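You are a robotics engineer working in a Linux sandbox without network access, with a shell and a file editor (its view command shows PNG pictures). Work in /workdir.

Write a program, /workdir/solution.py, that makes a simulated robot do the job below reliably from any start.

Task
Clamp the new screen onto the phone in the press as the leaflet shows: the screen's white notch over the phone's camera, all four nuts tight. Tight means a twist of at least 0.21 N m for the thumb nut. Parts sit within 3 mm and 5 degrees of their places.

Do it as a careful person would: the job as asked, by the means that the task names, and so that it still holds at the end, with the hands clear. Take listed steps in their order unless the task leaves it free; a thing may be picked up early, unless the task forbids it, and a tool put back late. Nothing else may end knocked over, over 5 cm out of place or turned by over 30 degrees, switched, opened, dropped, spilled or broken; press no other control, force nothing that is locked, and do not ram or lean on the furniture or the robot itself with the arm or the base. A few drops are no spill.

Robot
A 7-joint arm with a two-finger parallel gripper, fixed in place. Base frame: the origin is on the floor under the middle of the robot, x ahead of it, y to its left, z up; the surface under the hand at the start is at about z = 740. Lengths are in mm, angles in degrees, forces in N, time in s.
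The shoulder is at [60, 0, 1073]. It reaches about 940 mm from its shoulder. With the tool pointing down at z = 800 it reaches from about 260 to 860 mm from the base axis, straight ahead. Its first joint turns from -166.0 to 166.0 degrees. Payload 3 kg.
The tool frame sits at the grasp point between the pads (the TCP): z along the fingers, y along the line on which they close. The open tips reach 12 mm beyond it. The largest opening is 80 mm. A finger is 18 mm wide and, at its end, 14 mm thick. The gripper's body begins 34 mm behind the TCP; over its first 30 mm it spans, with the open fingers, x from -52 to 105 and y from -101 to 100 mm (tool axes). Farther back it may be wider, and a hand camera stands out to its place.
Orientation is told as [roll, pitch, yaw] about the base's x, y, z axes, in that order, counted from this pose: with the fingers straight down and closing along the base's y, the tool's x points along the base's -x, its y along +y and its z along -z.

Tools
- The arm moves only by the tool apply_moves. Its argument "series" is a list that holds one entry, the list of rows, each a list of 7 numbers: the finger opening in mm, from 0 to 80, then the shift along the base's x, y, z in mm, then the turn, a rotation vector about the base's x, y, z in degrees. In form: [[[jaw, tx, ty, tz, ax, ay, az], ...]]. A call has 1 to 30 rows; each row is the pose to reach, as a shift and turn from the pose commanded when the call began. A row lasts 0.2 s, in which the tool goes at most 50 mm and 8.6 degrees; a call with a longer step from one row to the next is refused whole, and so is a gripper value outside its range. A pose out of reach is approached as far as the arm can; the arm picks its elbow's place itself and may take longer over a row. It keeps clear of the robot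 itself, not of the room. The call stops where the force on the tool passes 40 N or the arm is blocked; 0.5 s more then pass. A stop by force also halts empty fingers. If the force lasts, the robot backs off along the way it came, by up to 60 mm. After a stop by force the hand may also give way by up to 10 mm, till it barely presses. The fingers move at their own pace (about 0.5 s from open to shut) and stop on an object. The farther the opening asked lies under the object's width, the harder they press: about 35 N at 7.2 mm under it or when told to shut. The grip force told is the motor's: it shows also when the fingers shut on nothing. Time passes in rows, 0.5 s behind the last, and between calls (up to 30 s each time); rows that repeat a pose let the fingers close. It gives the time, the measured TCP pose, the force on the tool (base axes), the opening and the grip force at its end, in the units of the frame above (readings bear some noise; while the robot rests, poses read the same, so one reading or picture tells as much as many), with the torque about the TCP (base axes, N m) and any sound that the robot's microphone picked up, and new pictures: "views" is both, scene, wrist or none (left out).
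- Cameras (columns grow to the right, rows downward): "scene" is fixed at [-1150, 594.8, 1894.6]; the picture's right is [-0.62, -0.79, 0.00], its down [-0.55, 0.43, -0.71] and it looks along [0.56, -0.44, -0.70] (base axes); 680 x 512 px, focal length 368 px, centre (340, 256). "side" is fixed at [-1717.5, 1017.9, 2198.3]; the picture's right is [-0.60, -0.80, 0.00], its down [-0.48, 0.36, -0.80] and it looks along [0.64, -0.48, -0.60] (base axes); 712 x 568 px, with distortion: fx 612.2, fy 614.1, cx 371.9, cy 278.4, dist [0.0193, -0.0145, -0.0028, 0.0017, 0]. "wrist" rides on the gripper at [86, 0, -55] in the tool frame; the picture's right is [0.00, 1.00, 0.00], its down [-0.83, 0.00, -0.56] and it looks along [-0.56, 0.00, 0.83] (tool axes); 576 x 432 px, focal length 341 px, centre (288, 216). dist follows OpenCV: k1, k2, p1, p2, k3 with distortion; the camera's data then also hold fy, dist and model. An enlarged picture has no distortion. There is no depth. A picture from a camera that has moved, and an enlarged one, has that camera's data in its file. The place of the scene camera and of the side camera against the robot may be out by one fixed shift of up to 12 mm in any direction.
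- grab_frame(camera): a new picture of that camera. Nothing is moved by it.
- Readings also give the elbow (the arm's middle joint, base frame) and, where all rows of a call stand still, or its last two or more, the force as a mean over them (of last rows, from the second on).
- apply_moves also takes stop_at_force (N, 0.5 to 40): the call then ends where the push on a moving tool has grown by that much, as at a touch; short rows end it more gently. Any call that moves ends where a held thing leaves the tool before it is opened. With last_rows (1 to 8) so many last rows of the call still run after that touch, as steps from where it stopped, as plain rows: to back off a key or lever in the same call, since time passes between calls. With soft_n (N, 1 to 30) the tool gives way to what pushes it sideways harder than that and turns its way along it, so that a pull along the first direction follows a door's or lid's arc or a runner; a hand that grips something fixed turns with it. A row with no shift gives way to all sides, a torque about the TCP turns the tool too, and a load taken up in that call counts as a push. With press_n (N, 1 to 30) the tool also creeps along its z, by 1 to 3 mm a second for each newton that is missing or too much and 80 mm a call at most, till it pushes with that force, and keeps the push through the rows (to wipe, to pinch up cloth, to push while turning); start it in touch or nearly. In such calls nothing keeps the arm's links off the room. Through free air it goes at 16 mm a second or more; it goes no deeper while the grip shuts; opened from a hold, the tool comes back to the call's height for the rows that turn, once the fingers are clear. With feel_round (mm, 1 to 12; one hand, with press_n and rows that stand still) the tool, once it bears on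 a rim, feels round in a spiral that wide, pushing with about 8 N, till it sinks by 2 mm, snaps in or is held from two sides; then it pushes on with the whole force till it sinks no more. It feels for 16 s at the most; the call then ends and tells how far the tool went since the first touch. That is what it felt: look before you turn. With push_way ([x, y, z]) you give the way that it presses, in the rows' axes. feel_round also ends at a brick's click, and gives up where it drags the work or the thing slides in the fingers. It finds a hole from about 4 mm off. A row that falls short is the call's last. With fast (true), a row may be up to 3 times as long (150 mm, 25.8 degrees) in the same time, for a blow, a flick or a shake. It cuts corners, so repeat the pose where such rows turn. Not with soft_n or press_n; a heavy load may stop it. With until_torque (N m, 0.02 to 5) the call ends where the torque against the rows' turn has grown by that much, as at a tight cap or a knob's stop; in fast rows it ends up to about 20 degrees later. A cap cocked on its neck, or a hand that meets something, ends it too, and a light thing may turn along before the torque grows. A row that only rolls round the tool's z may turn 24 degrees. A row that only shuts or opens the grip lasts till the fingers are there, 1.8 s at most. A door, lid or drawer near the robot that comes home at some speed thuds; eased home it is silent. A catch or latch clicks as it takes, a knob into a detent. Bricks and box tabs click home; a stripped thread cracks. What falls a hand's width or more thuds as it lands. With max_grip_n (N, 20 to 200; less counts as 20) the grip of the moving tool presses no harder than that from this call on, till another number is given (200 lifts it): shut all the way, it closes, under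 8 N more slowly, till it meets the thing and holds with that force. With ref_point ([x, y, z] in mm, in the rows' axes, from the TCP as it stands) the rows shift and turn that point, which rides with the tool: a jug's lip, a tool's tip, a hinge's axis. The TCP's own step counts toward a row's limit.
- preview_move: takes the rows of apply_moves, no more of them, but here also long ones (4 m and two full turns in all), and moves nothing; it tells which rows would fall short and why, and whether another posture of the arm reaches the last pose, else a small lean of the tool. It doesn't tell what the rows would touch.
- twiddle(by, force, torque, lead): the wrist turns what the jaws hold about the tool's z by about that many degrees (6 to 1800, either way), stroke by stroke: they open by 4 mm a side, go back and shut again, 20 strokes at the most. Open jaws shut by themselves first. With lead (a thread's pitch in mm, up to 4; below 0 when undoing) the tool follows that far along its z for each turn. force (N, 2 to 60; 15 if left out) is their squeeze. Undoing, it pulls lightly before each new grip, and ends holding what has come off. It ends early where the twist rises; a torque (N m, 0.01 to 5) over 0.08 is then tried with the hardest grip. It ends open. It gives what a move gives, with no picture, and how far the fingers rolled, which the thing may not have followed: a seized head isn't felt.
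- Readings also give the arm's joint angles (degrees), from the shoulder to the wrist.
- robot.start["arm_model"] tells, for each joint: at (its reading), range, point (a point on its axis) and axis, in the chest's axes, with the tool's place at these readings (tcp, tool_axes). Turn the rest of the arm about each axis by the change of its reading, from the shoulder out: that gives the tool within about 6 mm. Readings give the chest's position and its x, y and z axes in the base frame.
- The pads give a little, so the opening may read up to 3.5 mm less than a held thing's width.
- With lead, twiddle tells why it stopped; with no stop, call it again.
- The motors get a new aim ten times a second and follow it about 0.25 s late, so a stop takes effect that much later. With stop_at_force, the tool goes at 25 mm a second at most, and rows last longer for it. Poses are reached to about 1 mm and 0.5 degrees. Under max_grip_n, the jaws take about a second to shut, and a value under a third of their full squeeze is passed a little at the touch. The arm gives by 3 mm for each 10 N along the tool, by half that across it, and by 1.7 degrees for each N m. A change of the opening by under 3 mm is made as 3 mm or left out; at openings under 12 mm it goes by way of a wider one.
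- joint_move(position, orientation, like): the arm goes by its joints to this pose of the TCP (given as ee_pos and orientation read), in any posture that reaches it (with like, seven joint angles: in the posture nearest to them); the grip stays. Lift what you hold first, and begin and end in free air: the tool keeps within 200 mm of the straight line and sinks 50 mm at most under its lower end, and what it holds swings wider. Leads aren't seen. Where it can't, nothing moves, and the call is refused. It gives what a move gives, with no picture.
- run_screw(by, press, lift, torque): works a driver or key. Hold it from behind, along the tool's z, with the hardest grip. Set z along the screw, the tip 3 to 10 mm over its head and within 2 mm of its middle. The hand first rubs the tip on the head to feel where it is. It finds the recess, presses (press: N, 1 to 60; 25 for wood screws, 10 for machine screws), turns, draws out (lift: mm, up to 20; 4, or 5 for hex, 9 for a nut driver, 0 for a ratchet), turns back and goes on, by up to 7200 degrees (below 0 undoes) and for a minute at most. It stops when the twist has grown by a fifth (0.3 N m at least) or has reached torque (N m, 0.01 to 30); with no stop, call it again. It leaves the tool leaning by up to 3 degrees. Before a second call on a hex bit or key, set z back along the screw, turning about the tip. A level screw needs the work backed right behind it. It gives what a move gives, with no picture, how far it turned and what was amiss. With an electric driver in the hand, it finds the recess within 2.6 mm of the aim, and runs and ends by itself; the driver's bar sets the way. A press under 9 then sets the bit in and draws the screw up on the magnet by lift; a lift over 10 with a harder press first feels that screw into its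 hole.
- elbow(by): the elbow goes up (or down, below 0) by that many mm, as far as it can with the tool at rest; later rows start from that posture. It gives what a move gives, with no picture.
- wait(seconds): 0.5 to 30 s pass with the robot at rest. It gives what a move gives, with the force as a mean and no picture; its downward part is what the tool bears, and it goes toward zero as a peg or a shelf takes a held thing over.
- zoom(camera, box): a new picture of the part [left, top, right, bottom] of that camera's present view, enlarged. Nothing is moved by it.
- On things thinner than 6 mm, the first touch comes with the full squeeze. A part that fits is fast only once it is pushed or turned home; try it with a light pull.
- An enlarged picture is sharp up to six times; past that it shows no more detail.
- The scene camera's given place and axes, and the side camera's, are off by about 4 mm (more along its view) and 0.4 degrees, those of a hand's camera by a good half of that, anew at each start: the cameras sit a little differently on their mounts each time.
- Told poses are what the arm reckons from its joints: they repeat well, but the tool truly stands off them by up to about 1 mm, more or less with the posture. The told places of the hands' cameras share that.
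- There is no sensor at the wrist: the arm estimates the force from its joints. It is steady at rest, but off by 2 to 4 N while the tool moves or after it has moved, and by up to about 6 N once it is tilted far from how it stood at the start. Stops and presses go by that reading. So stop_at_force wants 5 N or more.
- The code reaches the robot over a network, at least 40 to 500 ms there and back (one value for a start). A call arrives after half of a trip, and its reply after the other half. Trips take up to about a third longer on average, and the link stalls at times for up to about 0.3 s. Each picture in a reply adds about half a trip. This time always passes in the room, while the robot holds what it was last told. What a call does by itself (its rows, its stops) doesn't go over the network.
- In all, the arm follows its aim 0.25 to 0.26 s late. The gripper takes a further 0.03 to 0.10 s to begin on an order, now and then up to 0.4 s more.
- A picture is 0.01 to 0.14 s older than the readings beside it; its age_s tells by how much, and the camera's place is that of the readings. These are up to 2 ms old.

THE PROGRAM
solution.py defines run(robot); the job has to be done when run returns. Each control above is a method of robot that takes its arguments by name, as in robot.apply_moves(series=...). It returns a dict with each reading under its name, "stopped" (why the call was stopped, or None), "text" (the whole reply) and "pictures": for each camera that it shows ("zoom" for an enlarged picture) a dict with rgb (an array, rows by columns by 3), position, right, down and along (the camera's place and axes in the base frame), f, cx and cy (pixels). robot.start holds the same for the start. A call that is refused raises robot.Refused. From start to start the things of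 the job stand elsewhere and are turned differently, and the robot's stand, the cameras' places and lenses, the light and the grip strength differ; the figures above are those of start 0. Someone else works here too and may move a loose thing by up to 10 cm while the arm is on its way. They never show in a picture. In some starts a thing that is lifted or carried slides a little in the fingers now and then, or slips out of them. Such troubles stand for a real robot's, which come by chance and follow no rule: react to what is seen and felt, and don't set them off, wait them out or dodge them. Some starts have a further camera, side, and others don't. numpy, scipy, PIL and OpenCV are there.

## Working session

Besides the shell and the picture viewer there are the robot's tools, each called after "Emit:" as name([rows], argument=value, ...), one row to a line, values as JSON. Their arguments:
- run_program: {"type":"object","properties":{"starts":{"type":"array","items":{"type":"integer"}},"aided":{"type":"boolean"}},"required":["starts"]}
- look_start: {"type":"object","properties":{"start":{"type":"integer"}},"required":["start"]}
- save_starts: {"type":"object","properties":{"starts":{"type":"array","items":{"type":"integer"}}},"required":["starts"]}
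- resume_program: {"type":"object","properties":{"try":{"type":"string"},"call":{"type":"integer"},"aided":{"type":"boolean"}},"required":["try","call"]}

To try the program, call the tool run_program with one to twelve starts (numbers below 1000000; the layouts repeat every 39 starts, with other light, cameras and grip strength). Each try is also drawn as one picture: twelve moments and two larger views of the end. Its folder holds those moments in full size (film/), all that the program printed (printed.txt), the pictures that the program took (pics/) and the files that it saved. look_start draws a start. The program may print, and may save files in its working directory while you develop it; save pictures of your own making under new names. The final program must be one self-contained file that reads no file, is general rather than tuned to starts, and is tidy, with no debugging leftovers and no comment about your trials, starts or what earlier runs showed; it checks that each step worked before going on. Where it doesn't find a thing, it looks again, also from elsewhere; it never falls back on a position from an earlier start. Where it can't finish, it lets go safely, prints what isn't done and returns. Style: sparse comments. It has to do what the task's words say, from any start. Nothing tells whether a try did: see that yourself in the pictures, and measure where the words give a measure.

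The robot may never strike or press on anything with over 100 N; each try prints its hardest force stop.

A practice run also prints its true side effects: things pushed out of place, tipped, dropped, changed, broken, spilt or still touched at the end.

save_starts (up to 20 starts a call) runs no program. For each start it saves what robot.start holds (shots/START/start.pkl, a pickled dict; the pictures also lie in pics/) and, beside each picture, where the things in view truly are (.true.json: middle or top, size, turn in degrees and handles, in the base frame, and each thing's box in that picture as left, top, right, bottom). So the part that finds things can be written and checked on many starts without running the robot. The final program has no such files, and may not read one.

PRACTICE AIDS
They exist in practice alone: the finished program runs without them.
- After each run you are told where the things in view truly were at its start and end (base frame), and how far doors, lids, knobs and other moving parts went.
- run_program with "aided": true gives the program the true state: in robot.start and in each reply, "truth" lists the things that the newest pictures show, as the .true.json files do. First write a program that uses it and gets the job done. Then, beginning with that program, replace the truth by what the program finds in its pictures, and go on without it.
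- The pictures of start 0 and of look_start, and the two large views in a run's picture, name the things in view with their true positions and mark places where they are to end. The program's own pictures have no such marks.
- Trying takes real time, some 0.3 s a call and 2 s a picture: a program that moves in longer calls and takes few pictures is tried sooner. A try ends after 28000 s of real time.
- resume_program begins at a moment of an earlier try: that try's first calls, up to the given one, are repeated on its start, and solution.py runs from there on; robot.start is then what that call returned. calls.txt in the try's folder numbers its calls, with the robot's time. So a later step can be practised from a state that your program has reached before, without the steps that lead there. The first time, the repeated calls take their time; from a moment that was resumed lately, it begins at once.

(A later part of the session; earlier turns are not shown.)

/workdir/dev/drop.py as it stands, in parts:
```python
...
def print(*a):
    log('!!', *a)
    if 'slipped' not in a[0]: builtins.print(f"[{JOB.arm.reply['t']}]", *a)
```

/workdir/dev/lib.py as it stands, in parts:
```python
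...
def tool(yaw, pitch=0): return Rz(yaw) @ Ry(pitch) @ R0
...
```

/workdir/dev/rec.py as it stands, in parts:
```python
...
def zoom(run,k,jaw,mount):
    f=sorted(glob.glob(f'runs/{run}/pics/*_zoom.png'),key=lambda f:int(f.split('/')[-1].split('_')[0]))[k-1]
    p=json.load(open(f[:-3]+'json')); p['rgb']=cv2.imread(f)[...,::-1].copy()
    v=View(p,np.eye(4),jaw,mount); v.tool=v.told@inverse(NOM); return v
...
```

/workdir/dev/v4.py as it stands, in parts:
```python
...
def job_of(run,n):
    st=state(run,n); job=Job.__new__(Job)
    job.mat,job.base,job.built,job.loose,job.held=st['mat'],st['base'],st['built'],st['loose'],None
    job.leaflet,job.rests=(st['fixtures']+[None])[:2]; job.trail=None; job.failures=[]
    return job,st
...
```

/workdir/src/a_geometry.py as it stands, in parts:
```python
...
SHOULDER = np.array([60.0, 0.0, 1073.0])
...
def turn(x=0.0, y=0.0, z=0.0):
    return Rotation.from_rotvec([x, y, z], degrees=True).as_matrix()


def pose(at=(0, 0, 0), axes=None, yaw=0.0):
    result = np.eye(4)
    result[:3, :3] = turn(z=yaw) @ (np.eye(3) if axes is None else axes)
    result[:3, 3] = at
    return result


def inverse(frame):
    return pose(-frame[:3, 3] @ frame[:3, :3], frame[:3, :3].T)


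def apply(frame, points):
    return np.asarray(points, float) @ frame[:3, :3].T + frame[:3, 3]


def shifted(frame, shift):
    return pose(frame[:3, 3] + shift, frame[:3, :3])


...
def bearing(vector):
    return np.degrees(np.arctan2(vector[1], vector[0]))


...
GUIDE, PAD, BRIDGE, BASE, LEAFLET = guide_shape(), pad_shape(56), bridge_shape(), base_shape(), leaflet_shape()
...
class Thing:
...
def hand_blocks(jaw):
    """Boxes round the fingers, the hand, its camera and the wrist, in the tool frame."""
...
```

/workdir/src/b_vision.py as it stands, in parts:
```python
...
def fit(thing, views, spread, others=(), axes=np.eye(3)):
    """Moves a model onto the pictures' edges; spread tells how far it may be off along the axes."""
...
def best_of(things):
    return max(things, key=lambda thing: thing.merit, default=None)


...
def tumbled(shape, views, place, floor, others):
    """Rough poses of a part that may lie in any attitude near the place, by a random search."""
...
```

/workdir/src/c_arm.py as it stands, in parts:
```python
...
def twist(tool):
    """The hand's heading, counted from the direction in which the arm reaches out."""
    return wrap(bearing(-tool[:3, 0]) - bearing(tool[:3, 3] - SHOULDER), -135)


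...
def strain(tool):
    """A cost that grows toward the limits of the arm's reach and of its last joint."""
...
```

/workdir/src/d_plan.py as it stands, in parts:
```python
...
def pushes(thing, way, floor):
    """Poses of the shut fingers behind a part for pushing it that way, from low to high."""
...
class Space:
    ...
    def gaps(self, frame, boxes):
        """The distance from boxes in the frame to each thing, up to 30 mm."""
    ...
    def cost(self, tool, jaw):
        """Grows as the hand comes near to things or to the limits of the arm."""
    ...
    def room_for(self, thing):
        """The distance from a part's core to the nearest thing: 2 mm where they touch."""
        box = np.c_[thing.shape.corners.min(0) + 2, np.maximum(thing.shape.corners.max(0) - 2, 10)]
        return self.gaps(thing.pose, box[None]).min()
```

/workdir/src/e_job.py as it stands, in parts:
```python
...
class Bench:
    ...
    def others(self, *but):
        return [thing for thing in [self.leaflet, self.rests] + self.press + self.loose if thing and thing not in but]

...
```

```bash
cd /workdir && sed -n 341,667p src/e_job.py
```

```text
                return self.move_aside(thing, options, space)
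            if self.hover(thing, plan):
                break
        self.close_on(thing, plan, space)
        self.loose.remove(thing)
        self.held, self.held_width = Thing(thing.shape, inverse(self.arm.tool) @ thing.pose), self.arm.width
        self.arm.move(raised(self.arm.aim, 15), pace=5.0, stop_at_force=20)
        self.check_hold()

    def hover(self, thing, plan):
        """Brings the hand over a part and looks again; tells whether it lies as was thought."""
        self.arm.jaw = plan.opening
        self.travel(over(thing.pose @ plan.grasp.tool, 50))
        seen = recognise(thing, [self.arm.picture(thing.corners)], self.others(thing), *self.floor_under(thing))
        note('hover', seen, thing)
        if seen.match < 0.6:
            self.lose(thing, f"the {thing.shape.name} is not where it was")
        distance, angle = apart(seen.pose, thing.pose)
        thing.pose = seen.pose
        return distance < 4 and angle < 5

    def close_on(self, thing, plan, space):
        arm, tool = self.arm, thing.pose @ plan.grasp.tool
        if arm.move(over(tool, 40), pace=15.0) and arm.move(over(tool, 10), pace=5.0, stop_at_force=12):
            arm.creep(tool)
        note('down', tool)
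        if apart(arm.tool, tool)[0] < 2.5:
            if thing.shape is SCREEN and space.headroom(tool, hand_blocks(plan.opening)) < 2:
                arm.press(4)
            arm.grip(0)
            note('gripped', tool)
            if -5.5 < arm.width - plan.grasp.width < 3:
                return
            arm.grip(plan.opening)
        arm.move(over(tool, 50), pace=15.0)
        self.failures.append(tool)
        self.lose(thing, f"the fingers did not get hold of the {thing.shape.name}")

    def ways_aside(self, thing, options, space):
        """Strokes that move a part to where it may be taken: the cost, the tool's first pose, the shift, on top or not."""
        room, inward = space.room_for(thing), bearing(SHOULDER - thing.middle)
        leaning = room < 4 and tilt(thing.pose) > 12
        far = wrist_distance(hand(thing.middle, 0)) > 670
        on_top = min(draws(thing), key=lambda tool: space.cost(tool, 0) + (180 - tilt(tool)) / 10)
        for swing in range(0, 360, 15 if leaning else 30):
            way = turn(z=inward + swing) @ (1, 0, 0)
            behind = min(pushes(thing, way, self.mat.pose[2, 3]) if room < 4 else [], default=None,
                         key=lambda tool: space.cost(tool, 0) + space.cost(shifted(tool, 30 * way), 0) + tool[2, 3] / 3)
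            tools = [(on_top, True)] + [(behind, False)] * (behind is not None)
            for length in range(10, 91, 10):
                moved = Thing(thing.shape, shifted(thing.pose, length * way))
                tools = [(tool, top) for tool, top in tools if space.cost(shifted(tool, length * way), 0) < np.inf]
                if not tools or room > 0.5 and space.room_for(moved) < max(min(room, 8) - 1.5, 0.3):
                    break
                gain = (space.room_for(moved) - room + 0.4 * far * length * np.cos(np.radians(swing))
                        + 0.2 * leaning * (np.linalg.norm(moved.middle - self.base.middle)
                                           - np.linalg.norm(thing.middle - self.base.middle)))
                lagging = Thing(thing.shape, shifted(thing.pose, (length - 7) * way))
                cost = min(100 - gain, np.inf if leaning else space.best_grasp(lagging, options).cost + length / 80)
                cost += 3 * off_mat(self.mat, moved.corners).any()
                for tool, top in tools:
                    yield cost + space.cost(tool, 0) + 30 * (top and leaning), tool, length * way, top

    def move_aside(self, thing, options, space):
        """Draws or pushes a part that is too far off, hemmed in or leaning steeply."""
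        arm = self.arm
        cost, tool, shift, on_top = min(self.ways_aside(thing, options, space), key=lambda way: way[0],
                                        default=[np.inf] * 4)
        if cost == np.inf:
            self.lose(thing, f"there is no way to take the {thing.shape.name}")
        note('text', f'ASIDE {shift} top {on_top} tilt {tilt(tool):.0f} cost {cost:.1f} at {tool[:3, 3]}')
        arm.jaw = 0.0
        self.travel(raised(tool, 30))
        self.failures.append(tool)
        if on_top:
            arm.move(raised(tool, 2), pace=5.0, stop_at_force=9)
            arm.press(8)
            arm.move(shifted(arm.aim, shift), pace=4.0, press_n=8, push_way=[0, 0, -1])
        elif arm.creep(tool):
            arm.move(shifted(tool, shift * (1 + 5 / np.linalg.norm(shift))), pace=4.0, stop_at_force=8)
        note('drawn', shifted(tool, shift))
        arm.move(raised(arm.aim, 45), pace=10.0)
        thing.pose = shifted(thing.pose, shift)

    def measure_hold(self):
        """Sees how the part lies in the fingers."""
        arm, shape = self.arm, self.held.shape
        guess = Thing(pad_shape(arm.width) if shape is PAD else shape, arm.tool @ self.held.pose)
        views, axes = [arm.picture(np.vstack([guess.corners, guess.corners - (0, 0, 10)]))], arm.tool[:3, :3]
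        seen = best_of(fit(guess, views, spread, axes=axes) for spread in ((1,) * 6, (2, 2, 2, 3, 3, 3)))
        slid = best_of(fit(Thing(guess.shape, raised(guess.pose, -drop)), views, (1.5, 1, 2.5, 1.5, lean, 1.5), axes=axes)
                       for drop, lean in product((4, 8, 12), (3, 8)))
        seen = fit(slid if slid.match > seen.match + 0.04 else seen, views, (1,) * 6, axes=axes)
        note('held', seen, guess)
        if seen.match > 0.5:
            self.held.pose = inverse(arm.tool) @ seen.pose

    def let_go(self):
        arm = self.arm
        thing, self.held = Thing(self.held.shape, arm.tool @ self.held.pose), None
        arm.grip(self.held_width + 8)
        arm.move(raised(arm.aim, 15), pace=5.0)
        arm.move(raised(arm.aim, 35), pace=15.0)
        return thing

    def free_spot(self, tool, rest, options):
        """A place with room for the held part and for the hand, and where one of the grasps can be had."""
        shape, space, here = self.held.shape, self.space(), self.arm.tool[:3, 3]
        if shape is SCREEN and self.rests:
            for spot in sorted((self.rests.pose @ pose(yaw=yaw) for yaw in (0, 180)), key=lambda spot: strain(spot @ tool)):
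                if space.cost(spot @ tool, self.held_width + 8) < 15:
                    return spot
        spots = [self.mat.pose @ pose((x, y, 0), yaw=yaw)
                 for x, y, yaw in product(range(-360, 361, 30), range(-120, 121, 30), range(0, 360, 30))]
        spots.sort(key=lambda spot: 40 * strain(spot @ tool) + np.linalg.norm(spot[:3, 3] - here) / 5)
        for margin, spot in product((28, 16, 8), spots):
            laid = Thing(shape, spot @ rest)
            if (space.room_for(laid) > margin and space.cost(spot @ tool, self.held_width + 8) < 75 / margin
                    and (not options or tilt(laid.pose) > 5 or space.best_grasp(laid, options).cost < 100 / margin)):
                return spot
        raise Stuck(f"there is no free spot for the {shape.name}")

    def park(self, options=()):
        """Lays the held part down, upright if it can, to be taken again with one of the grasps."""
        arm, shape, tool = self.arm, self.held.shape, inverse(self.held.pose)
        as_held = Thing(shape, pose(axes=(arm.tool @ self.held.pose)[:3, :3]))
        _, release, rest = min(stances(shape, tool, self.held_width), key=lambda way: way[0],
                               default=[raised(as_held.pose, -as_held.bottom)] * 3)
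        spot = self.free_spot(release @ tool, rest, options)
        laid = Thing(shape, spot @ rest)
        note('park', laid, laid)
        self.travel(raised(spot @ release @ tool, 25))
        self.measure_hold()
        sunk = Thing(shape, arm.tool @ self.held.pose).bottom - Thing(shape, spot @ release).bottom
        arm.creep(raised(arm.aim, -min(sunk, 26)))
        self.check_hold()
        self.let_go()
        if shape is PAD and tilt(laid.pose) > 175:
            laid.pose = laid.pose @ pose((0, 0, shape.height), turn(x=180))
        self.loose.append(laid)

    def insert(self, seat):
        """Lowers the held part onto its seat, giving way sideways and feeling round if it catches."""
        arm, shape = self.arm, self.held.shape

        def at(height):
            return raised(self.base.pose @ seat @ inverse(self.held.pose), height - seat[2, 3])

        self.travel(at(STUD_TOP + 14))
        self.measure_hold()
        if not self.confirm_base([arm.picture(self.base.corners)]):
            self.relocate_base()
        tool, placed = inverse(self.held.pose), self.base.pose @ seat
        if self.space().seating(shape, tool, self.held_width, [placed])[0] == np.inf:
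            raise Mishap(f"the {shape.name} has moved in the fingers")
        goal = landing(placed, tool)
        if arm.move(at(STUD_TOP + 8), at(RIMS[shape] + 3), pace=5.0, stop_at_force=12):
            arm.move(raised(goal, -1.5 * (shape is not SCREEN)), pace=0.5 if shape is NUT else 1.2,
                     soft_n=3, stop_at_force=14)
        note('seated', goal)
        self.check_hold()
        if arm.tool[2, 3] > goal[2, 3] + 2.2 and shape is not NUT:
            arm.press(8, feel_round=3)
            note('felt', goal)
            self.check_hold()
        if arm.tool[2, 3] > goal[2, 3] + 2.2:
            arm.move(raised(arm.aim, at(STUD_TOP + 14)[2, 3] - arm.aim[2, 3]), pace=5.0, stop_at_force=20)
            self.check_hold()
            self.failures.append(goal)
            raise Mishap(f"the {shape.name} did not go in")

    def accept(self, thing, seats):
        """Counts a part as built in if it lies in one of the seats."""
        frame = inverse(self.base.pose) @ thing.pose
        for seat in seats:
            distance = np.linalg.norm(thing.middle - apply(self.base.pose @ seat, thing.shape.middle))
            angle = apart(frame, seat)[1] * (0.6 if thing.shape is GUIDE else 1)
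            if thing.shape is NUT:
                distance, angle = np.linalg.norm((frame - seat)[:3, 3] * (1, 1, 0.5)), tilt(frame) / 2
            if thing.match > 0.68 and distance < 2.6 and angle < 4:
                self.built.append(Thing(thing.shape, seat))
                return True
        return False

    def place(self, seats):
        """Puts the held part in a seat and checks it there, or lays it down for a better grip."""
        shape, space = self.held.shape, self.space()
        cost, number = space.seating(shape, inverse(self.held.pose), self.held_width,
                                     [self.base.pose @ seat for seat in seats])
        direct = sorted(self.seat_costs(shape, seats, space), key=lambda option: option[1])
        if cost > direct[0][1] + REGRASP_COST + 2:
            return self.park([(grasp, cost - direct[0][1]) for grasp, cost in direct if cost < direct[0][1] + 4])
        self.insert(seats[number])
        if shape is NUT:
            self.arm.twiddle(300, 15, SNUG)
            self.held = None
        else:
            self.let_go()
        guess = Thing(shape, self.base.pose @ seats[number])
        views = [self.arm.picture(guess.corners)]
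        seen = best_of(fit(way, views, (2, 2, 2, 2, 2, 3), self.press) for way in guess.either_way())
        note('check', seen, guess)
        if not self.accept(seen, seats):
            self.lose(guess, f"the {shape.name} was not seen in its seat")
        return True

    def install(self, shape, seats):
        """Brings a part of this kind to one of the seats that are still free."""
        seats = [seat for seat in seats if not any(
            part.shape is shape and apart(part.pose, seat)[0] < 20 for part in self.built)]

        def step():
            if self.held:
                return self.place(seats)
            thing = self.find(shape, seats)
            if self.accept(thing, seats):
                self.loose.remove(thing)
                return True
            return self.fetch(thing, seats)

        persist(step, f"the {shape.name} could not be put in its place", 30)
        self.failures.clear()
        if sum(part.shape is shape for part in self.built) == KIT[shape]:
            self.loose = [thing for thing in self.loose if thing.shape is not shape]

    def phone_seats(self):
        """The ways round for the phone that let the wrist bring the screen the same way round."""
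        seats = [pose((0, 0, PLATE), yaw=yaw) for yaw in (0, 180)]
        for screen in self.loose:
            if screen.shape is SCREEN:
                costs = [min(grasp.cost + strain(screen.pose @ grasp.tool) + strain(self.base.pose @ seat @ grasp.tool)
                             for grasp in grasps(SCREEN)) for seat in seats]
                return [seat for seat, cost in zip(seats, costs) if cost <= min(costs) + 2]
        return seats

    def reach_round(self, nut):
        """Brings the open fingers round a nut on its stud and notes its height; tells whether it is there."""
        arm = self.arm

        def above(frame, height):
            return hand(frame[:3, 3] + (0, 0, 16 + height), bearing(frame[:3, 3] - SHOULDER) + 130)

        arm.jaw = 38.0
        self.travel(above(self.base.pose @ nut.pose, 30))
        views = [arm.picture(self.base.corners)]
        if not self.confirm_base(views):
            self.relocate_base()
        guess = Thing(NUT, self.base.pose @ nut.pose)
        seen = best_of(fit(Thing(NUT, raised(guess.pose, -drop)), views, (1, 1, 2, FIXED, FIXED, FIXED))
                       for drop in (0, (nut.pose[2, 3] - NUT_SEAT) / 2))
        note('nut', seen, guess)
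        if seen.match < 0.55:
            return False
        nut.pose[2, 3] = seen.pose[2, 3] - self.base.pose[2, 3]
        note('text', f'left {nut.pose[2, 3] - NUT_SEAT:.2f}')
        if not arm.move(above(seen.pose, 0), pace=5.0, stop_at_force=12):
            arm.move(raised(arm.aim, 30))
            raise Mishap("the fingers did not get round the nut")
        return True

    def add_nut(self):
        """Puts a nut on a free stud and runs it down to the bridge."""
        seats = [pose((*STUD * way, STUD_TOP - 3), yaw=yaw) for yaw in range(0, 360, 40) for way in QUADRANTS]
        self.install(NUT, seats)
        nut, risen = self.built[-1], False

        def step():
            nonlocal risen
            if not self.reach_round(nut):
                self.trail = apply(self.base.pose, self.built.pop().middle)
                return True
            if risen and nut.pose[2, 3] < NUT_SEAT + 1.5:
                self.arm.move(raised(self.arm.aim, 30))
                return True
            risen = self.arm.twiddle(1800, 15, SNUG)
            return False

        persist(step, "a nut does not run down its stud", 10)
        return nut in self.built

    def tighten(self, nut, torque):
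        """Turns a nut with the hardest grip; tells whether the twist rose to the torque."""
        persist(lambda: self.reach_round(nut), "a nut is not seen on its stud", 4)
        return self.arm.twiddle(60, 60, torque)

    def build(self):
        persist(self.survey, "the press was not found", 2)
        for _ in range(4):
            self.install(GUIDE, [pose((*(PEG - 6.5) * way, PLATE), yaw=bearing(way) - 45) for way in QUADRANTS])
        self.install(PHONE, self.phone_seats())
        self.install(SCREEN, [raised(self.built[-1].pose, PHONE.height)])
        self.install(PAD, [raised(self.built[-1].pose, SCREEN.height) @ pose(yaw=yaw) for yaw in (0, 180)])
        for _ in range(2):
            self.install(BRIDGE, [pose((x, 0, PLATE), yaw=yaw) for x in (-STUD[0], STUD[0]) for yaw in (90, -90)])
        for _ in range(4):
            persist(self.add_nut, "a nut does not stay on its stud", 3)
        nuts = sorted((part for part in self.built if part.shape is NUT),
                      key=lambda nut: QUADRANTS.index(tuple(np.sign(nut.pose[:2, 3]))))
        for nut in nuts:
            self.tighten(nut, FIRM)
        self.tight = sum(any(self.tighten(nut, TIGHT) for _ in range(4)) for nut in nuts)

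    def withdraw(self):
        """Lays down what is held and takes the hand clear."""
        arm = self.arm
        try:
            if self.held:
                persist(lambda: not self.held or self.park(), "the part could not be laid down", 3)
        except Stuck:
            arm.creep(raised(arm.aim, self.mat.pose[2, 3] - Thing(self.held.shape, arm.tool @ self.held.pose).bottom))
            self.let_go()
        arm.rise(BENCH_Z + 200)

    def undone(self):
        left = [(count - sum(part.shape is shape for part in self.built), f"{shape.name} to put in")
                for shape, count in KIT.items()] + [(KIT[NUT] - self.tight, "thumb nut to tighten")]
        return ", ".join(f"{count} x {what}" for count, what in left if count > 0)


def run(robot):
    job = Job(robot)
    try:
        job.build()
    except (Stuck, robot.Refused) as problem:
        print(f"Stopped: {problem}.")
    job.withdraw()
    print(f"Not done: {job.undone()}." if job.undone() else "The screen is clamped and all four nuts are tight.")
```

```bash
cd /workdir && cat dev/hooks.py dev/h3.py dev/drop.py dev/res.py dev/h9.py dev/ed.py; echo ------; cat dev/v4.py dev/v5.py; echo -----; cat dev/v6.py; ls runs | tail -20
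```

```text
import pickle, time, builtins
np.set_printoptions(precision=2, suppress=True, legacy='1.25')
JOB = None
LOG = open('log.txt', 'w', buffering=1)
def log(*a): builtins.print(*a, file=LOG)
def print(*a):
    log('!!', *a); builtins.print(f"[{JOB.arm.reply['t']}]", *a)
def note(tag, a=None, b=None, c=None):
    arm = JOB.arm; t = arm.reply['t']
    if tag == 'parts':
        log(f"{t} parts:", ' '.join(f"{x.shape.name.split()[-1]}{x.middle.round().astype(int).tolist()}{x.match:.2f}" + (f"/{tilt(x.pose):.0f}" if tilt(x.pose) > 3 else '') for x in a))
    elif tag == 'plan':
        g = b.grasp
        log(f"{t} PLAN {a.shape.name} cost {b.cost:.1f}", *(() if g is None else ('tips', apply(g.tool, (0, 0, 12)), 'pitch', round(180 - tilt(g.tool)), 'tilt', round(180 - tilt(a.pose @ g.tool)), 'open', b[2], 'twist', round(twist(a.pose @ g.tool)), 'wd', round(wrist_distance(a.pose @ g.tool)))))
    elif tag == 'zoom':
        global TRUTH, ZOOMS
        TRUTH = a.get('truth') or []; ZOOMS += 1
        if ZOOMS == 1: log(list(a))
    elif tag == 'text':
        log(f"{t}", a)
    elif b is None:
        log(f"{t}   {tag}: off", arm.tool[:3, 3] - a[:3, 3], rotvec(arm.tool[:3, :3] @ a[:3, :3].T), 'F', arm.reply['force'], 'w', arm.width, arm.reply['grasp_force'], 'q7', arm.reply['joint angles'][6], (arm.reply['stopped'] or '')[:70])
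    else:
        log(f"{t}   {tag}: match {a.match:.2f} at", a.middle, 'moved', a.middle - b.middle, rotvec(a.pose[:3, :3] @ b.pose[:3, :3].T), truth_of(a), f'#{ZOOMS}')
TRUTH, ZOOMS = [], 0
def truth_of(a):
    near = [x for x in TRUTH if a.shape.name.split()[-1] == x['name'].split()[-1] and np.linalg.norm(a.middle - x['centre']) < 25]
    return 'err %s yaw %d tilt %d' % (a.middle - near[0]['centre'], near[0]['yaw'], near[0]['tilt']) if near else ''

SHAPES = {s.name: s for s in (GUIDE, PHONE, SCREEN, PAD, BRIDGE, NUT, BASE, MAT, LEAFLET, RESTS)}
def save_state(job, name):
    f = lambda x: x and (x.shape.name, x.pose, x.match)
    pickle.dump(dict(mat=f(job.mat), leaflet=f(job.leaflet), rests=f(job.rests), base=f(job.base), held=f(job.held), held_width=job.held_width,
                     loose=list(map(f, job.loose)), built=list(map(f, job.built)), mount=job.arm.mount, jaw=job.arm.jaw, lens=job.arm.lens, t=job.arm.reply['t']), open(name, 'wb'))
    log('saved', name, job.arm.reply['t'])
def load_state(robot, name):
    global JOB
    d = pickle.load(open(name, 'rb')); g = lambda x: x and Thing(SHAPES[x[0]], x[1], x[2])
    robot.start['pictures'] = {'wrist': dict(rgb=np.zeros((432, 576, 3)), f=d['lens'][1], cx=288, cy=216)}
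    JOB = job = Job(robot)
    job.mat, job.base, job.held = (g(d[k]) for k in ('mat', 'base', 'held')); job.leaflet, job.rests = map(g, d['fixtures'] if 'fixtures' in d else (d['leaflet'], d['rests']))
    job.loose, job.built, job.held_width = list(map(g, d['loose'])), list(map(g, d['built'])), d['held_width']
    job.arm.mount[:] = d['mount']; job.arm.jaw = d['jaw']
    return job
_init, _install = Bench.__init__, Job.install
def init(self, robot):
    global JOB
    JOB = self; _init(self, robot)
def install(self, shape, seats):
    save_state(self, f'state{len(self.built)}.pkl'); return _install(self, shape, seats)
Job.__init__, Job.install = init, install

_note = Arm.note
def anote(self, reply, aim=None):
    s = reply.get('stopped') or ''
    if s and 'twist' not in s: log(f"{reply['t']}     stop: {s[:110]}", reply['ee_pos'], reply['force'])
    for l in reply.get('text', '').split('\n'):
        if l.startswith('sound') or 'heard' in l: log(f"{reply['t']}     {l[:150]}")
    _note(self, reply, aim)
Arm.note = anote


_run = run
def run(robot):
    try:
        _run(robot)
    finally:
        save_state(JOB, 'end.pkl')

# dev: drops every part once on its way to the press
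import random as _random
DROPPED, CARRY = set(), [False]
DROP_KINDS = (GUIDE, PHONE, SCREEN, PAD, BRIDGE, NUT)
_follow, _travel, _insert, _install2 = Arm.follow, Bench.travel, Job.insert, Job.install
def insert(self, seat):
    CARRY[0] = len(self.built) not in DROPPED and self.held.shape in DROP_KINDS
    return _insert(self, seat)
def follow(self, path, **options):
    if not (CARRY[0] and JOB.held): return _follow(self, path, **options)
    CARRY[0] = False; DROPPED.add(len(JOB.built))
    rng = _random.Random(int(self.reply['t'] * 10))
    near = [k for k, p in enumerate(path) if apart(p, path[-1])[0] < 90]
    k = rng.choice(near) if rng.random() < 0.5 else rng.randrange(len(path))
    k = max(0, k - 1); first = max(0, k - 15)
    if first: _follow(self, path[:first])
    rows = [[0 if i < k else min(80, JOB.held_width + 12), *change_to(p, self.aim).tolist()] for i, p in list(enumerate(path + path[-1:] * 3))[first:k + 3]]
    self.robot.apply_moves(series=[rows])
    reply = self.robot.apply_moves(series=[[[rows[-1][0], 0, 0, 0, 0, 0, 0]]])
    reply['stopped'] = 'DEV: the held thing left the tool'; self.note(reply)
    log('DROP', JOB.held.shape.name, 'over', apply(inverse(JOB.base.pose), apply(self.tool, JOB.held.middle)))
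    return False
def install2(self, shape, seats):
    n, t = len(self.built), self.arm.reply['t']
    try:
        _install2(self, shape, seats); log(f"RESULT {shape.name} ok {self.arm.reply['t'] - t:.0f}")
    except Stuck as e:
        save_state(self, f'stuck{n}.pkl'); print(f"RESULT {shape.name} STUCK: {e}")
        if self.held or shape is not NUT and shape is not BRIDGE: raise
        self.built.append(Thing(shape, [s for s in seats if not any(p.shape is shape and apart(p.pose, s)[0] < 20 for p in self.built)][0]))
def add_nut(self):
    self.install(NUT, [pose((*STUD * way, STUD_TOP - 3), yaw=yaw) for yaw in range(0, 360, 40) for way in QUADRANTS]); return True
Arm.follow, Job.insert, Job.install, Job.add_nut, Job.tighten = follow, insert, install2, add_nut, lambda *a: True
def print(*a):
    log('!!', *a)
    if 'slipped' not in a[0]: builtins.print(f"[{JOB.arm.reply['t']}]", *a)

def resume_drop(robot, run, n, shape, place):
    job = load_state(robot, f'/workdir/runs/{run}/state{n}.pkl')
    alike = [t for t in job.loose if t.shape is shape]
    job.loose.remove(min(alike, key=lambda t: np.linalg.norm(t.middle - job.base.middle)))
    job.trail = np.array(place, float); job.arm.move(raised(job.arm.aim, 50), pace=15.0)
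    seats = {GUIDE: [pose((*(PEG - 6.5) * way, PLATE), yaw=bearing(way) - 45) for way in QUADRANTS],
             PHONE: job.phone_seats(), SCREEN: job.built and [raised(job.built[-1].pose, PHONE.height)],
             PAD: job.built and [raised(job.built[-1].pose, SCREEN.height) @ pose(yaw=yaw) for yaw in (0, 180)],
             BRIDGE: [pose((x, 0, PLATE), yaw=yaw) for x in (-STUD[0], STUD[0]) for yaw in (90, -90)],
             NUT: [pose((*STUD * way, STUD_TOP - 3), yaw=yaw) for yaw in range(0, 360, 40) for way in QUADRANTS]}[shape]
    try:
        job.install(shape, seats); print('DONE')
    except Stuck as e:
        print('STUCK', e)

def run(robot): resume_drop(robot, '022_start3', 6, PAD, (445.3, -20.4, 856.8))
def sub(f, a, b):
    s=open(f).read(); assert s.count(a)==1, (f, a, s.count(a)); open(f,'w').write(s.replace(a,b))
def between(f, a, b, new):
    s=open(f).read(); i=s.index(a); j=s.index(b,i); open(f,'w').write(s[:i]+new+s[j:])
A,B,C,D,E=(f'src/{n}.py' for n in ('a_geometry','b_vision','c_arm','d_plan','e_job'))
------
exec(open('dev/rec.py').read())
def note(*a): pass
def job_of(run,n):
    st=state(run,n); job=Job.__new__(Job)
    job.mat,job.base,job.built,job.loose,job.held=st['mat'],st['base'],st['built'],st['loose'],None
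    job.leaflet,job.rests=(st['fixtures']+[None])[:2]; job.trail=None; job.failures=[]
    return job,st
if __name__=='__main__':
  job,st=job_of('018_start15',2)
  V=[zoom('018_start15',k,80,st['mount']) for k in (23,24,25)]
  job.loose=[t for t in job.loose if t.shape is not GUIDE]
  G=tumbled(GUIDE,V,np.array([585,148,820]),746.8,job.others()); g=best_of(fit(x,V,(2,2,2,3,3,3)) for x in G)
  print(g.middle,g.match,g.pose[:3,:3],g.bottom,genuine(g,V))
  space=job.space()
  for gr in odd_grasps(g):
    w=g.pose@gr.tool; p=min((x[0] for x in stances(GUIDE,gr.tool,gr.width)),default=np.inf); b=hand_blocks(gr.width+8)
    if gr.width==20 and round(gr.cost-1-(180-tilt(w))/20,2)<.3: print(round(180-tilt(w)),round(twist(w)),round(p,1),space.taking(w,gr.width),round(space.headroom(w,b),1),space.gaps(w,b[:5]).min().round(1))
  cv2.imwrite('tmp/m.png',np.hstack([draw(v,[g],s=1) for v in V[:2]]))
__name__='x'
exec(open('dev/v4.py').read())
def nz(run,t):
    calls=[l.split() for l in open(f'runs/{run}/calls.txt')]
    return sum(1 for c in calls if c[-1]=='zoom' and float(c[1])<=t)
for run,n,shape,t,place in (('022_start3',6,PAD,596.0,(445,-20,850)),('022_start7',4,PHONE,477.3,(347,557,840))):
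    job,st=job_of(run,n); k=nz(run,t)
    V=[zoom(run,i,80,st['mount']) for i in (k-2,k-1,k)]
    job.loose=[x for x in job.loose if x.shape is not shape]
    g=best_of(fit(x,V,(2,2,2,3,3,3)) for x in tumbled(shape,V,np.array(place),746.8,job.others()))
    space=job.space(); print(g.middle,g.match,apply(inverse(job.base.pose),g.middle),job.base.pose[:3,:3].T@g.pose[:3,2],space.room_for(g))
    t0=time.time(); W=sorted(job.ways_aside(g,[],space),key=lambda w:w[0]); print(time.time()-t0)
    for w in W[:40:8]: print(round(w[0],1),apply(inverse(job.base.pose),w[1][:3,3]),job.base.pose[:3,:3].T@w[2],w[3])
    cv2.imwrite(f'tmp/a{n}.png',np.hstack([draw(v,[g],s=1) for v in V]))
cv2.imwrite('tmp/m.png',cv2.resize(np.vstack([cv2.imread('tmp/a6.png'),cv2.imread('tmp/a4.png')]),None,fx=.8,fy=.8,interpolation=3))
job,st=job_of('022_start6',10); space=job.space()
seats=[pose((*STUD * way, STUD_TOP - 3), yaw=yaw) for yaw in range(0, 360, 40) for way in QUADRANTS]
for nm,fr in (('flipped',pose((496.7,610.4,762.2),turn(x=180))),('rim',pose((496.7,560.4,761.2),turn(x=90)@turn(z=7),20))):
    g=Thing(NUT,fr); t0=time.time(); p=space.best_grasp(g,job.options(g,job.seat_costs(NUT,seats,space)))
    w=min(stances(NUT,p.grasp.tool,p.grasp.width),key=lambda x:x[0])
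    print(nm,round(time.time()-t0,1),p.cost,tilt(g.pose@p.grasp.tool),w[0],tilt(w[1]),tilt(w[2]),Thing(NUT,w[1]).bottom,tilt(w[1]@p.grasp.tool))
-----
exec(open('dev/rec.py').read())
run='022_start6'; st=state(run,10)
def nut(r,h,R=14,hole=4.3): return Shape("thumb nut",[drum(0,0,R,(h,15)),drum(0,0,r,(0,h))],[circle(0,0,z,q,40) for z,q in ((15,R),(15,hole),(h,R),(0,r),(0,hole))]+[circle(0,0,h,r,20)],15,0)
v=zoom(run,132,42,st['mount'])
for r in (8.5,8.75,9,9.25):
  row=[]
  for h in (3,3.5,4,4.5,5):
    t=fit(Thing(nut(r,h),pose((496.7,610.4,762.2),turn(x=180))),[v],(2,2,.15,FIXED,FIXED,FIXED)); row.append(f'{t.match:.2f}')
  print(r,row)
S=nut(9,4)
t=fit(Thing(S,pose((496.7,610.4,762.2),turn(x=180))),[v],(2,2,.15,FIXED,FIXED,FIXED)); print(t.middle)
v2=zoom(run,128,42,st['mount']); t2=fit(Thing(S,pose((444.4,239.7,747.2))),[v2],(2,2,.15,FIXED,FIXED,FIXED)); print(t2.match,t2.middle)
v3=zoom(run,126,42,st['mount']); t3=fit(Thing(S,pose((317.5,568,797.6))),[v3],(2,2,2,2,2,FIXED)); print(t3.match,t3.middle)
for nm,vv,tt in (('down',v,t),('up',v2,t2)):
    o=fit(Thing(S,tt.pose@pose((0,0,15),turn(x=180))),[vv],(3,3,.15,FIXED,FIXED,FIXED)); print(nm,'wrong way',o.match)
cv2.imwrite('tmp/m.png',np.hstack([draw(a,[b],s=1) for a,b in ((v,t),(v2,t2),(v3,t3))]))
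018_start16
018_start19
018_start2
018_start22
018_start23
018_start24
018_start5
018_start9
019_start0
019_start1
019_start2
019_start22
020_start0
021_start0
022_start3
022_start4
022_start6
022_start7
023_start4
024_start4
```

```bash
cd /workdir && cat dev/rec.py && time python3 dev/v5.py
```

```text
import sys,pickle,time,glob,re,json,os
exec(''.join(open(f'src/{f}.py').read() for f in ('a_geometry','b_vision','c_arm','d_plan','e_job')))
np.set_printoptions(precision=2,suppress=True,legacy='1.25') if np.__version__>='2' else np.set_printoptions(precision=2,suppress=True)
SHAPES = {s.name: s for s in (GUIDE, PHONE, SCREEN, PAD, BRIDGE, NUT, BASE, MAT, LEAFLET, RESTS)}
NOM=pose(CAMERA_AT, turn(y=-CAMERA_LEAN) @ turn(z=90))
def draw(view, things, others=(), s=2, col=(0,255,0)):
    im=cv2.resize(view.rgb[...,::-1],None,fx=s,fy=s,interpolation=cv2.INTER_CUBIC)
    for t in things:
        P=apply(t.pose,t.shape.edges[view.sees(t,others),:3])
        for u in view.project(P)[0]: cv2.circle(im,tuple(np.round(((u+.5)*s-.5)*8).astype(int).tolist()),9,col,-1,16,3)
    return im
def state(run,n):
    d=pickle.load(open(f'runs/{run}/state{n}.pkl','rb')); g=lambda x: x and Thing(SHAPES[x[0]], x[1], x[2])
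    return dict(d, base=g(d['base']), mat=g(d['mat']), fixtures=[g(x) for x in d.get('fixtures') or [d['leaflet'],d.get('rests')] if x], built=list(map(g,d['built'])), loose=list(map(g,d['loose'])))
def zoom(run,k,jaw,mount):
    f=sorted(glob.glob(f'runs/{run}/pics/*_zoom.png'),key=lambda f:int(f.split('/')[-1].split('_')[0]))[k-1]
    p=json.load(open(f[:-3]+'json')); p['rgb']=cv2.imread(f)[...,::-1].copy()
    v=View(p,np.eye(4),jaw,mount); v.tool=v.told@inverse(NOM); return v
def vec(s): return np.array(s.split(),float)
def records(run):
    n=0; shape=None
    for l in open(f'runs/{run}/log.txt'):
        if l.startswith('saved state'): n=int(re.search(r'state(\d+)',l).group(1))
        m=re.match(r'\S+ PLAN (.*) cost',l)
        if m: shape=SHAPES[m.group(1)]
        m=re.match(r'\S+\s+(\w+): match (\S+) at \[(.*?)\] moved \[(.*?)\] \[(.*?)\] (?:err \[(.*?)\] yaw (\S+) tilt (\S+))? ?#(\d+)',l)
        if m and m.group(6): yield dict(tag=m.group(1),n=n,shape=shape,match=float(m.group(2)),at=vec(m.group(3)),moved=vec(m.group(4)),rot=vec(m.group(5)),true=vec(m.group(3))-vec(m.group(6)),yaw=float(m.group(7)),tilt=float(m.group(8)),k=int(m.group(9)))
RUNS=[f.split('/')[1] for f in sorted(glob.glob('runs/014_*'))]
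[406.84 -67.64 768.47] 0.9183673469387755 [ 88.37 -62.99  20.68] [-0.04 -0.67  0.74] 1.208840250118783
2.003499984741211
83.5 [ 88.37 -62.99  47.56] [ 80.36 -40.53   0.  ] True
94.8 [ 88.37 -62.99  47.56] [ 53.57 -27.02   0.  ] True
102.6 [ 88.37 -62.99  47.56] [ 27.41 -41.82   0.  ] True
108.2 [ 88.37 -62.99  47.56] [ 22.38 -19.98   0.  ] True
114.4 [ 88.37 -62.99  47.56] [ 26.79 -13.51   0.  ] True
[330.27 595.86 768.24] 0.9979338842975206 [-84.84  73.82  20.4 ] [-0.62  0.19  0.76] 1.8773404189846588
1.764456033706665
59.2 [-91.3   -3.72  31.21] [-5.74 79.79  0.  ] False
74.1 [-91.3   -3.72  31.21] [-3.59 49.87  0.  ] False
89.2 [-84.85  73.82  46.68] [-22.92  66.14  -0.  ] True
92.4 [-84.85  73.82  46.68] [-28.04  41.4   -0.  ] True
96.5 [-84.85  73.82  46.68] [-22.43  33.12  -0.  ] True
flipped 9.4 48.68014855362852 171.00000000000003 35.942390364361636 114.0 89.99999999999999 7.084780728723274 123.00000000000001
rim 5.4 19.333234590241844 151.9253664747436 5.505697198965004 12.000000000000018 0.0 3.811394397930009 129.00000000000003
real	0m28.863s
user	0m36.481s
sys	0m0.538s
```

View /workdir/tmp/m.png

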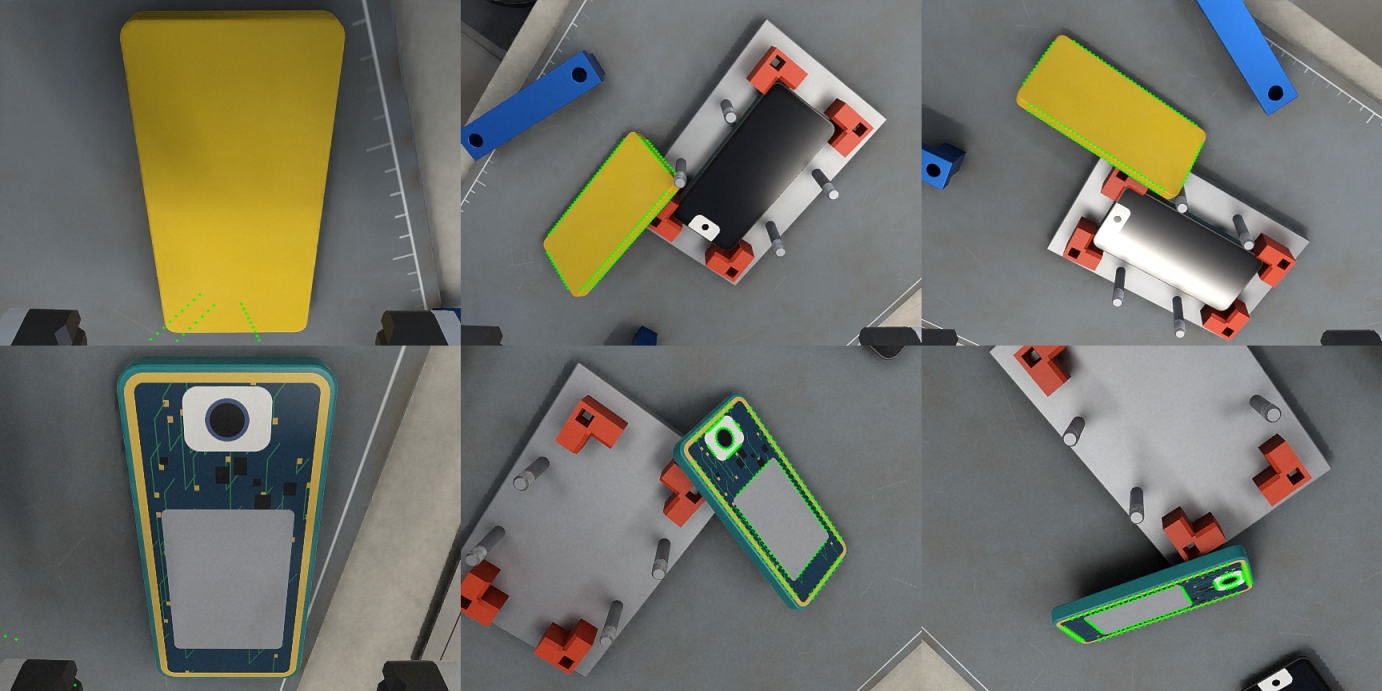

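```bash
cd /workdir && cat > dev/v7.py <<'EOF'
__name__='x'
exec(open('dev/v4.py').read())
def nz(run,t):
    calls=[l.split() for l in open(f'runs/{run}/calls.txt')]
    return sum(1 for c in calls if c[-1]=='zoom' and float(c[1])<=t)
run,n,shape,t,place='022_start3',6,PAD,596.0,(445,-20,850)
job,st=job_of(run,n); k=nz(run,t)
V=[zoom(run,i,80,st['mount']) for i in (k-2,k-1,k)]
job.loose=[x for x in job.loose if x.shape is not shape]
g=best_of(fit(x,V,(2,2,2,3,3,3)) for x in tumbled(shape,V,np.array(place),746.8,job.others()))
space=job.space(); B=inverse(job.base.pose)
print(apply(B,g.corners))
for a in (-30,-15,0):
  way=job.base.pose[:3,:3]@turn(z=a)@(1,0,0)
  P=pushes(g,way,job.mat.pose[2,3]); print(a,len(P))
  for p in P[::3]:
    b=hand_blocks(0)
    print(apply(B@p,(0,0,12)),round(twist(p)),round(strain(p),1),space.gaps(p,b[5:]).round(0),space.gaps(p,b[:5]).round(0))
print([t.shape.name for t in job.others()])
EOF
python3 dev/v7.py
```

```text
[[ 27.58 -77.04  -2.04]
 [ 27.17 -83.72   5.39]
 [ 29.77 -35.49  35.44]
 [ 29.36 -42.17  42.87]
 [147.39 -83.81  -1.52]
 [146.98 -90.49   5.91]
 [149.57 -42.26  35.96]
 [149.17 -48.94  43.39]]
-30 0
-15 48
[ 14.55 -43.21   1.5 ] -105 4.6 [30. 30.  0. 30. 30. 30. 18.  0.  0. 30. 30. 30. 30. 30. 30. 30.] [30. 30.  0. 30. 29. 16. 17. 26. 24. 30. 30. 30. 30. 30. 16. 30.]
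[ 12.11 -54.98   1.5 ] 74 0.4 [30. 30.  0. 30. 30. 30. 19.  4.  4. 30. 30. 30. 30. 30. 30. 30.] [30. 30.  0. 30. 28. 16. 17. 26. 24. 30. 30. 30. 30. 30. 16. 30.]
[ 14.55 -43.21   4.5 ] -105 4.6 [30. 30.  0. 30. 30. 30. 18.  0.  0. 30. 30. 30. 30. 30. 30. 30.] [30. 30.  0. 30. 30. 19. 20. 29. 27. 30. 30. 30. 30. 30. 19. 30.]
[ 12.11 -54.98   4.5 ] 74 0.4 [30. 30.  0. 30. 30. 30. 19.  4.  4. 30. 30. 30. 30. 30. 30. 30.] [30. 30.  0. 30. 30. 19. 19. 29. 27. 30. 30. 30. 30. 30. 19. 30.]
[ 14.55 -43.21   7.5 ] -105 4.6 [30. 30.  0. 30. 30. 30. 18.  0.  0. 30. 30. 30. 30. 30. 30. 30.] [30. 30.  0. 30. 30. 22. 23. 30. 30. 30. 30. 30. 30. 30. 22. 30.]
[ 12.11 -54.98   7.5 ] 74 0.4 [30. 30.  0. 30. 30. 30. 19.  6.  5. 30. 30. 30. 30. 30. 30. 30.] [30. 30.  0. 30. 30. 22. 22. 30. 30. 30. 30. 30. 30. 30. 22. 30.]
[ 14.55 -43.21  10.5 ] -105 4.6 [30. 30.  0. 30. 30. 30. 18.  0.  0. 30. 30. 30. 30. 30. 30. 30.] [30. 30.  2. 30. 30. 25. 25. 30. 30. 30. 30. 30. 30. 30. 25. 30.]
[ 12.11 -54.98  10.5 ] 74 0.4 [30. 30.  0. 30. 30. 30. 20.  9.  7. 30. 30. 30. 30. 30. 30. 30.] [30. 30.  2. 30. 30. 25. 25. 30. 30. 30. 30. 30. 30. 30. 25. 30.]
[ 14.55 -43.21  13.5 ] -105 4.6 [30. 30.  0. 30. 30. 30. 18.  0.  0. 30. 30. 30. 30. 30. 30. 30.] [30. 30.  5. 30. 30. 28. 28. 30. 30. 30. 30. 30. 30. 30. 28. 30.]
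[ 12.11 -54.98  13.5 ] 74 0.4 [30. 30.  0. 30. 30. 30. 20. 11.  9. 30. 30. 30. 30. 30. 30. 30.] [30. 30.  5. 30. 30. 28. 28. 30. 30. 30. 30. 30. 30. 30. 28. 30.]
[ 14.55 -43.21  16.5 ] -105 4.6 [30. 30.  0. 30. 30. 30. 18.  0.  0. 30. 30. 30. 30. 30. 30. 30.] [30. 30.  8. 30. 30. 30. 30. 30. 30. 30. 30. 30. 30. 30. 30. 30.]
[ 12.11 -54.98  16.5 ] 74 0.4 [30. 30.  0. 30. 30. 30. 20. 11. 11. 30. 30. 30. 30. 30. 30. 30.] [30. 30.  8. 30. 30. 30. 30. 30. 30. 30. 30. 30. 30. 30. 30. 30.]
[ 14.55 -43.21  19.5 ] -105 4.6 [30. 30.  0. 30. 30. 30. 19.  0.  0. 30. 30. 30. 30. 30. 30. 30.] [30. 30. 11. 30. 30. 30. 30. 30. 30. 30. 30. 30. 30. 30. 30. 30.]
[ 12.11 -54.98  19.5 ] 74 0.4 [30. 30.  0. 30. 30. 30. 21. 11. 11. 30. 30. 30. 30. 30. 30. 30.] [30. 30. 11. 30. 30. 30. 30. 30. 30. 30. 30. 30. 30. 30. 30. 30.]
[ 14.55 -43.21  22.5 ] -105 4.6 [30. 30.  0. 30. 30. 30. 20.  2.  0. 30. 30. 30. 30. 30. 30. 30.] [30. 30. 14. 30. 30. 30. 30. 30. 30. 30. 30. 30. 30. 30. 30. 30.]
[ 12.11 -54.98  22.5 ] 74 0.4 [30. 30.  0. 30. 30. 30. 22. 11. 11. 30. 30. 30. 30. 30. 30. 30.] [30. 30. 14. 30. 30. 30. 30. 30. 30. 30. 30. 30. 30. 30. 30. 30.]
0 48
[ 13.56 -62.99   1.5 ] -90 2.7 [30. 30.  0. 30. 30. 30. 24. 12. 11. 30. 30. 30. 30. 30. 27. 30.] [30. 30.  0. 30. 30. 20. 20. 26. 24. 30. 30. 30. 30. 30. 16. 30.]
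[ 13.48 -74.99   1.5 ] 90 0.5 [30. 30.  4. 30. 30. 30. 25. 23. 22. 30. 30. 30. 30. 30. 15. 30.] [30. 30.  0. 30. 30. 20. 20. 26. 24. 30. 30. 30. 30. 30. 16. 30.]
[ 13.56 -62.99   4.5 ] -90 2.7 [30. 30.  0. 30. 30. 30. 24. 14. 13. 30. 30. 30. 30. 30. 27. 30.] [30. 30.  0. 30. 30. 22. 22. 29. 27. 30. 30. 30. 30. 30. 19. 30.]
[ 13.48 -74.99   4.5 ] 90 0.5 [30. 30.  4. 30. 30. 30. 25. 24. 23. 30. 30. 30. 30. 30. 15. 30.] [30. 30.  0. 30. 30. 22. 22. 29. 27. 30. 30. 30. 30. 30. 19. 30.]
[ 13.63 -62.99   7.5 ] -90 2.7 [30. 30.  0. 30. 30. 30. 23. 15. 14. 30. 30. 30. 30. 30. 28. 30.] [30. 30.  0. 30. 30. 25. 25. 30. 30. 30. 30. 30. 30. 30. 22. 30.]
[ 13.63 -74.99   7.5 ] 90 0.5 [30. 30.  4. 30. 30. 30. 25. 26. 24. 30. 30. 30. 30. 30. 16. 30.] [30. 30.  0. 30. 30. 25. 25. 30. 30. 30. 30. 30. 30. 30. 22. 30.]
[ 13.67 -62.99  10.5 ] -90 2.7 [30. 30.  0. 30. 30. 30. 23. 16. 15. 30. 30. 30. 30. 30. 28. 30.] [30. 30.  3. 30. 30. 27. 27. 30. 30. 30. 30. 30. 30. 30. 25. 30.]
[ 13.67 -74.99  10.5 ] 90 0.5 [30. 30.  4. 30. 30. 30. 25. 27. 26. 30. 30. 30. 30. 30. 17. 30.] [30. 30.  3. 30. 30. 28. 27. 30. 30. 30. 30. 30. 30. 30. 25. 30.]
[ 13.82 -62.99  13.5 ] -90 2.7 [30. 30.  0. 30. 30. 30. 23. 17. 16. 30. 30. 30. 30. 30. 29. 30.] [30. 30.  6. 30. 30. 30. 30. 30. 30. 30. 30. 30. 30. 30. 28. 30.]
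[ 13.82 -74.99  13.5 ] 90 0.5 [30. 30.  3. 30. 30. 30. 26. 28. 27. 30. 30. 30. 30. 30. 18. 30.] [30. 30.  6. 30. 30. 30. 30. 30. 30. 30. 30. 30. 30. 30. 28. 30.]
[ 13.97 -62.99  16.5 ] -90 2.7 [30. 30.  0. 30. 30. 30. 23. 19. 18. 30. 30. 30. 30. 30. 30. 30.] [30. 30.  9. 30. 30. 30. 30. 30. 30. 30. 30. 30. 30. 30. 30. 30.]
[ 13.97 -74.99  16.5 ] 90 0.5 [30. 30.  3. 30. 30. 30. 26. 29. 28. 30. 30. 30. 30. 30. 20. 30.] [30. 30.  9. 30. 30. 30. 30. 30. 30. 30. 30. 30. 30. 30. 30. 30.]
[ 14.12 -62.99  19.5 ] -90 2.7 [30. 30.  0. 30. 30. 30. 24. 20. 20. 30. 30. 30. 30. 30. 30. 30.] [30. 30. 12. 30. 30. 30. 30. 30. 30. 30. 30. 30. 30. 30. 30. 30.]
[ 14.12 -74.99  19.5 ] 90 0.5 [30. 30.  3. 30. 30. 30. 27. 30. 30. 30. 30. 30. 30. 30. 21. 30.] [30. 30. 12. 30. 30. 30. 30. 30. 30. 30. 30. 30. 30. 30. 30. 30.]
[ 14.34 -62.99  22.5 ] -90 2.7 [30. 30.  0. 30. 30. 30. 24. 21. 20. 30. 30. 30. 30. 30. 30. 30.] [30. 30. 14. 30. 30. 30. 30. 30. 30. 30. 30. 30. 30. 30. 30. 30.]
[ 14.34 -74.99  22.5 ] 90 0.5 [30. 30.  3. 30. 30. 30. 27. 30. 30. 30. 30. 30. 30. 30. 22. 30.] [30. 30. 15. 30. 30. 30. 30. 30. 30. 30. 30. 30. 30. 30. 30. 30.]
['leaflet', 'screen rests', 'press base', 'corner guide', 'corner guide', 'corner guide', 'corner guide', 'phone', 'screen', 'thumb nut', 'clamp bridge', 'thumb nut', 'thumb nut', 'thumb nut', 'clamp bridge']
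```

```bash
cd /workdir && python3 - <<'EOF'
s=open('dev/v7.py').read()
s=s[:s.index('print(apply(B,g.corners))')]+'''
inward=bearing(SHOULDER-g.middle)
for swing in range(0,360,15):
    way=turn(z=inward+swing)@(1,0,0); P=pushes(g,way,job.mat.pose[2,3])
    if not P: continue
    b=min(P,key=lambda tool: space.cost(tool, 0) + space.cost(shifted(tool, 30 * way), 0) + tool[2, 3] / 3)
    print(round(bearing(B[:3,:3]@way)),apply(B@b,(0,0,12)),[round(space.cost(shifted(b,l*way),0),1) for l in range(0,91,10)],[round(space.room_for(Thing(PAD,shifted(g.pose,l*way))),1) for l in range(0,91,10)])
'''
open('dev/v7.py','w').write(s)
EOF
python3 dev/v7.py
```

```text
-12 [ 13.95 -47.5    1.5 ] [inf, inf, inf, inf, inf, inf, inf, inf, inf, 3.3] [1.2, 2.2, 3.3, 4.7, 6.2, 10.5, 16.1, 23.0, 30.0, 30.0]
3 [ 14.85 -79.17  19.5 ] [0.5, 0.5, 0.5, 0.5, 0.5, 0.5, 0.6, 0.6, 0.6, 0.6] [1.2, 0.4, 0.0, 0.0, 0.0, 4.7, 8.1, 16.3, 25.8, 30.0]
18 [ 52.17 -87.56  16.5 ] [1.2, 1.2, 0.7, 0.5, 0.5, 0.5, 0.5, 0.5, 0.5, 0.5] [1.2, 0.0, 0.0, 0.0, 0.0, 0.0, 1.8, 11.1, 20.4, 29.7]
168 [164.14 -66.51   1.5 ] [0.5, 0.5, 0.5, 0.5, 0.5, 0.5, 0.5, 3.3, inf, inf] [1.2, 0.0, 0.0, 0.0, 0.0, 0.0, 0.0, 0.0, 0.0, 0.0]
-177 [163.5  -70.76   1.5 ] [0.6, 0.6, 0.6, 0.6, 0.6, 0.6, 0.6, 0.6, 0.7, 0.9] [1.2, 0.0, 0.0, 0.0, 0.0, 0.0, 0.0, 0.0, 0.0, 0.0]
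-162 [165.07 -50.35   1.5 ] [0.5, 0.5, 0.5, 0.5, 0.5, 0.5, 0.5, 0.5, 0.5, 0.5] [1.2, 0.0, 0.0, 3.2, 6.8, 10.4, 11.2, 12.9, 9.3, 5.6]
```

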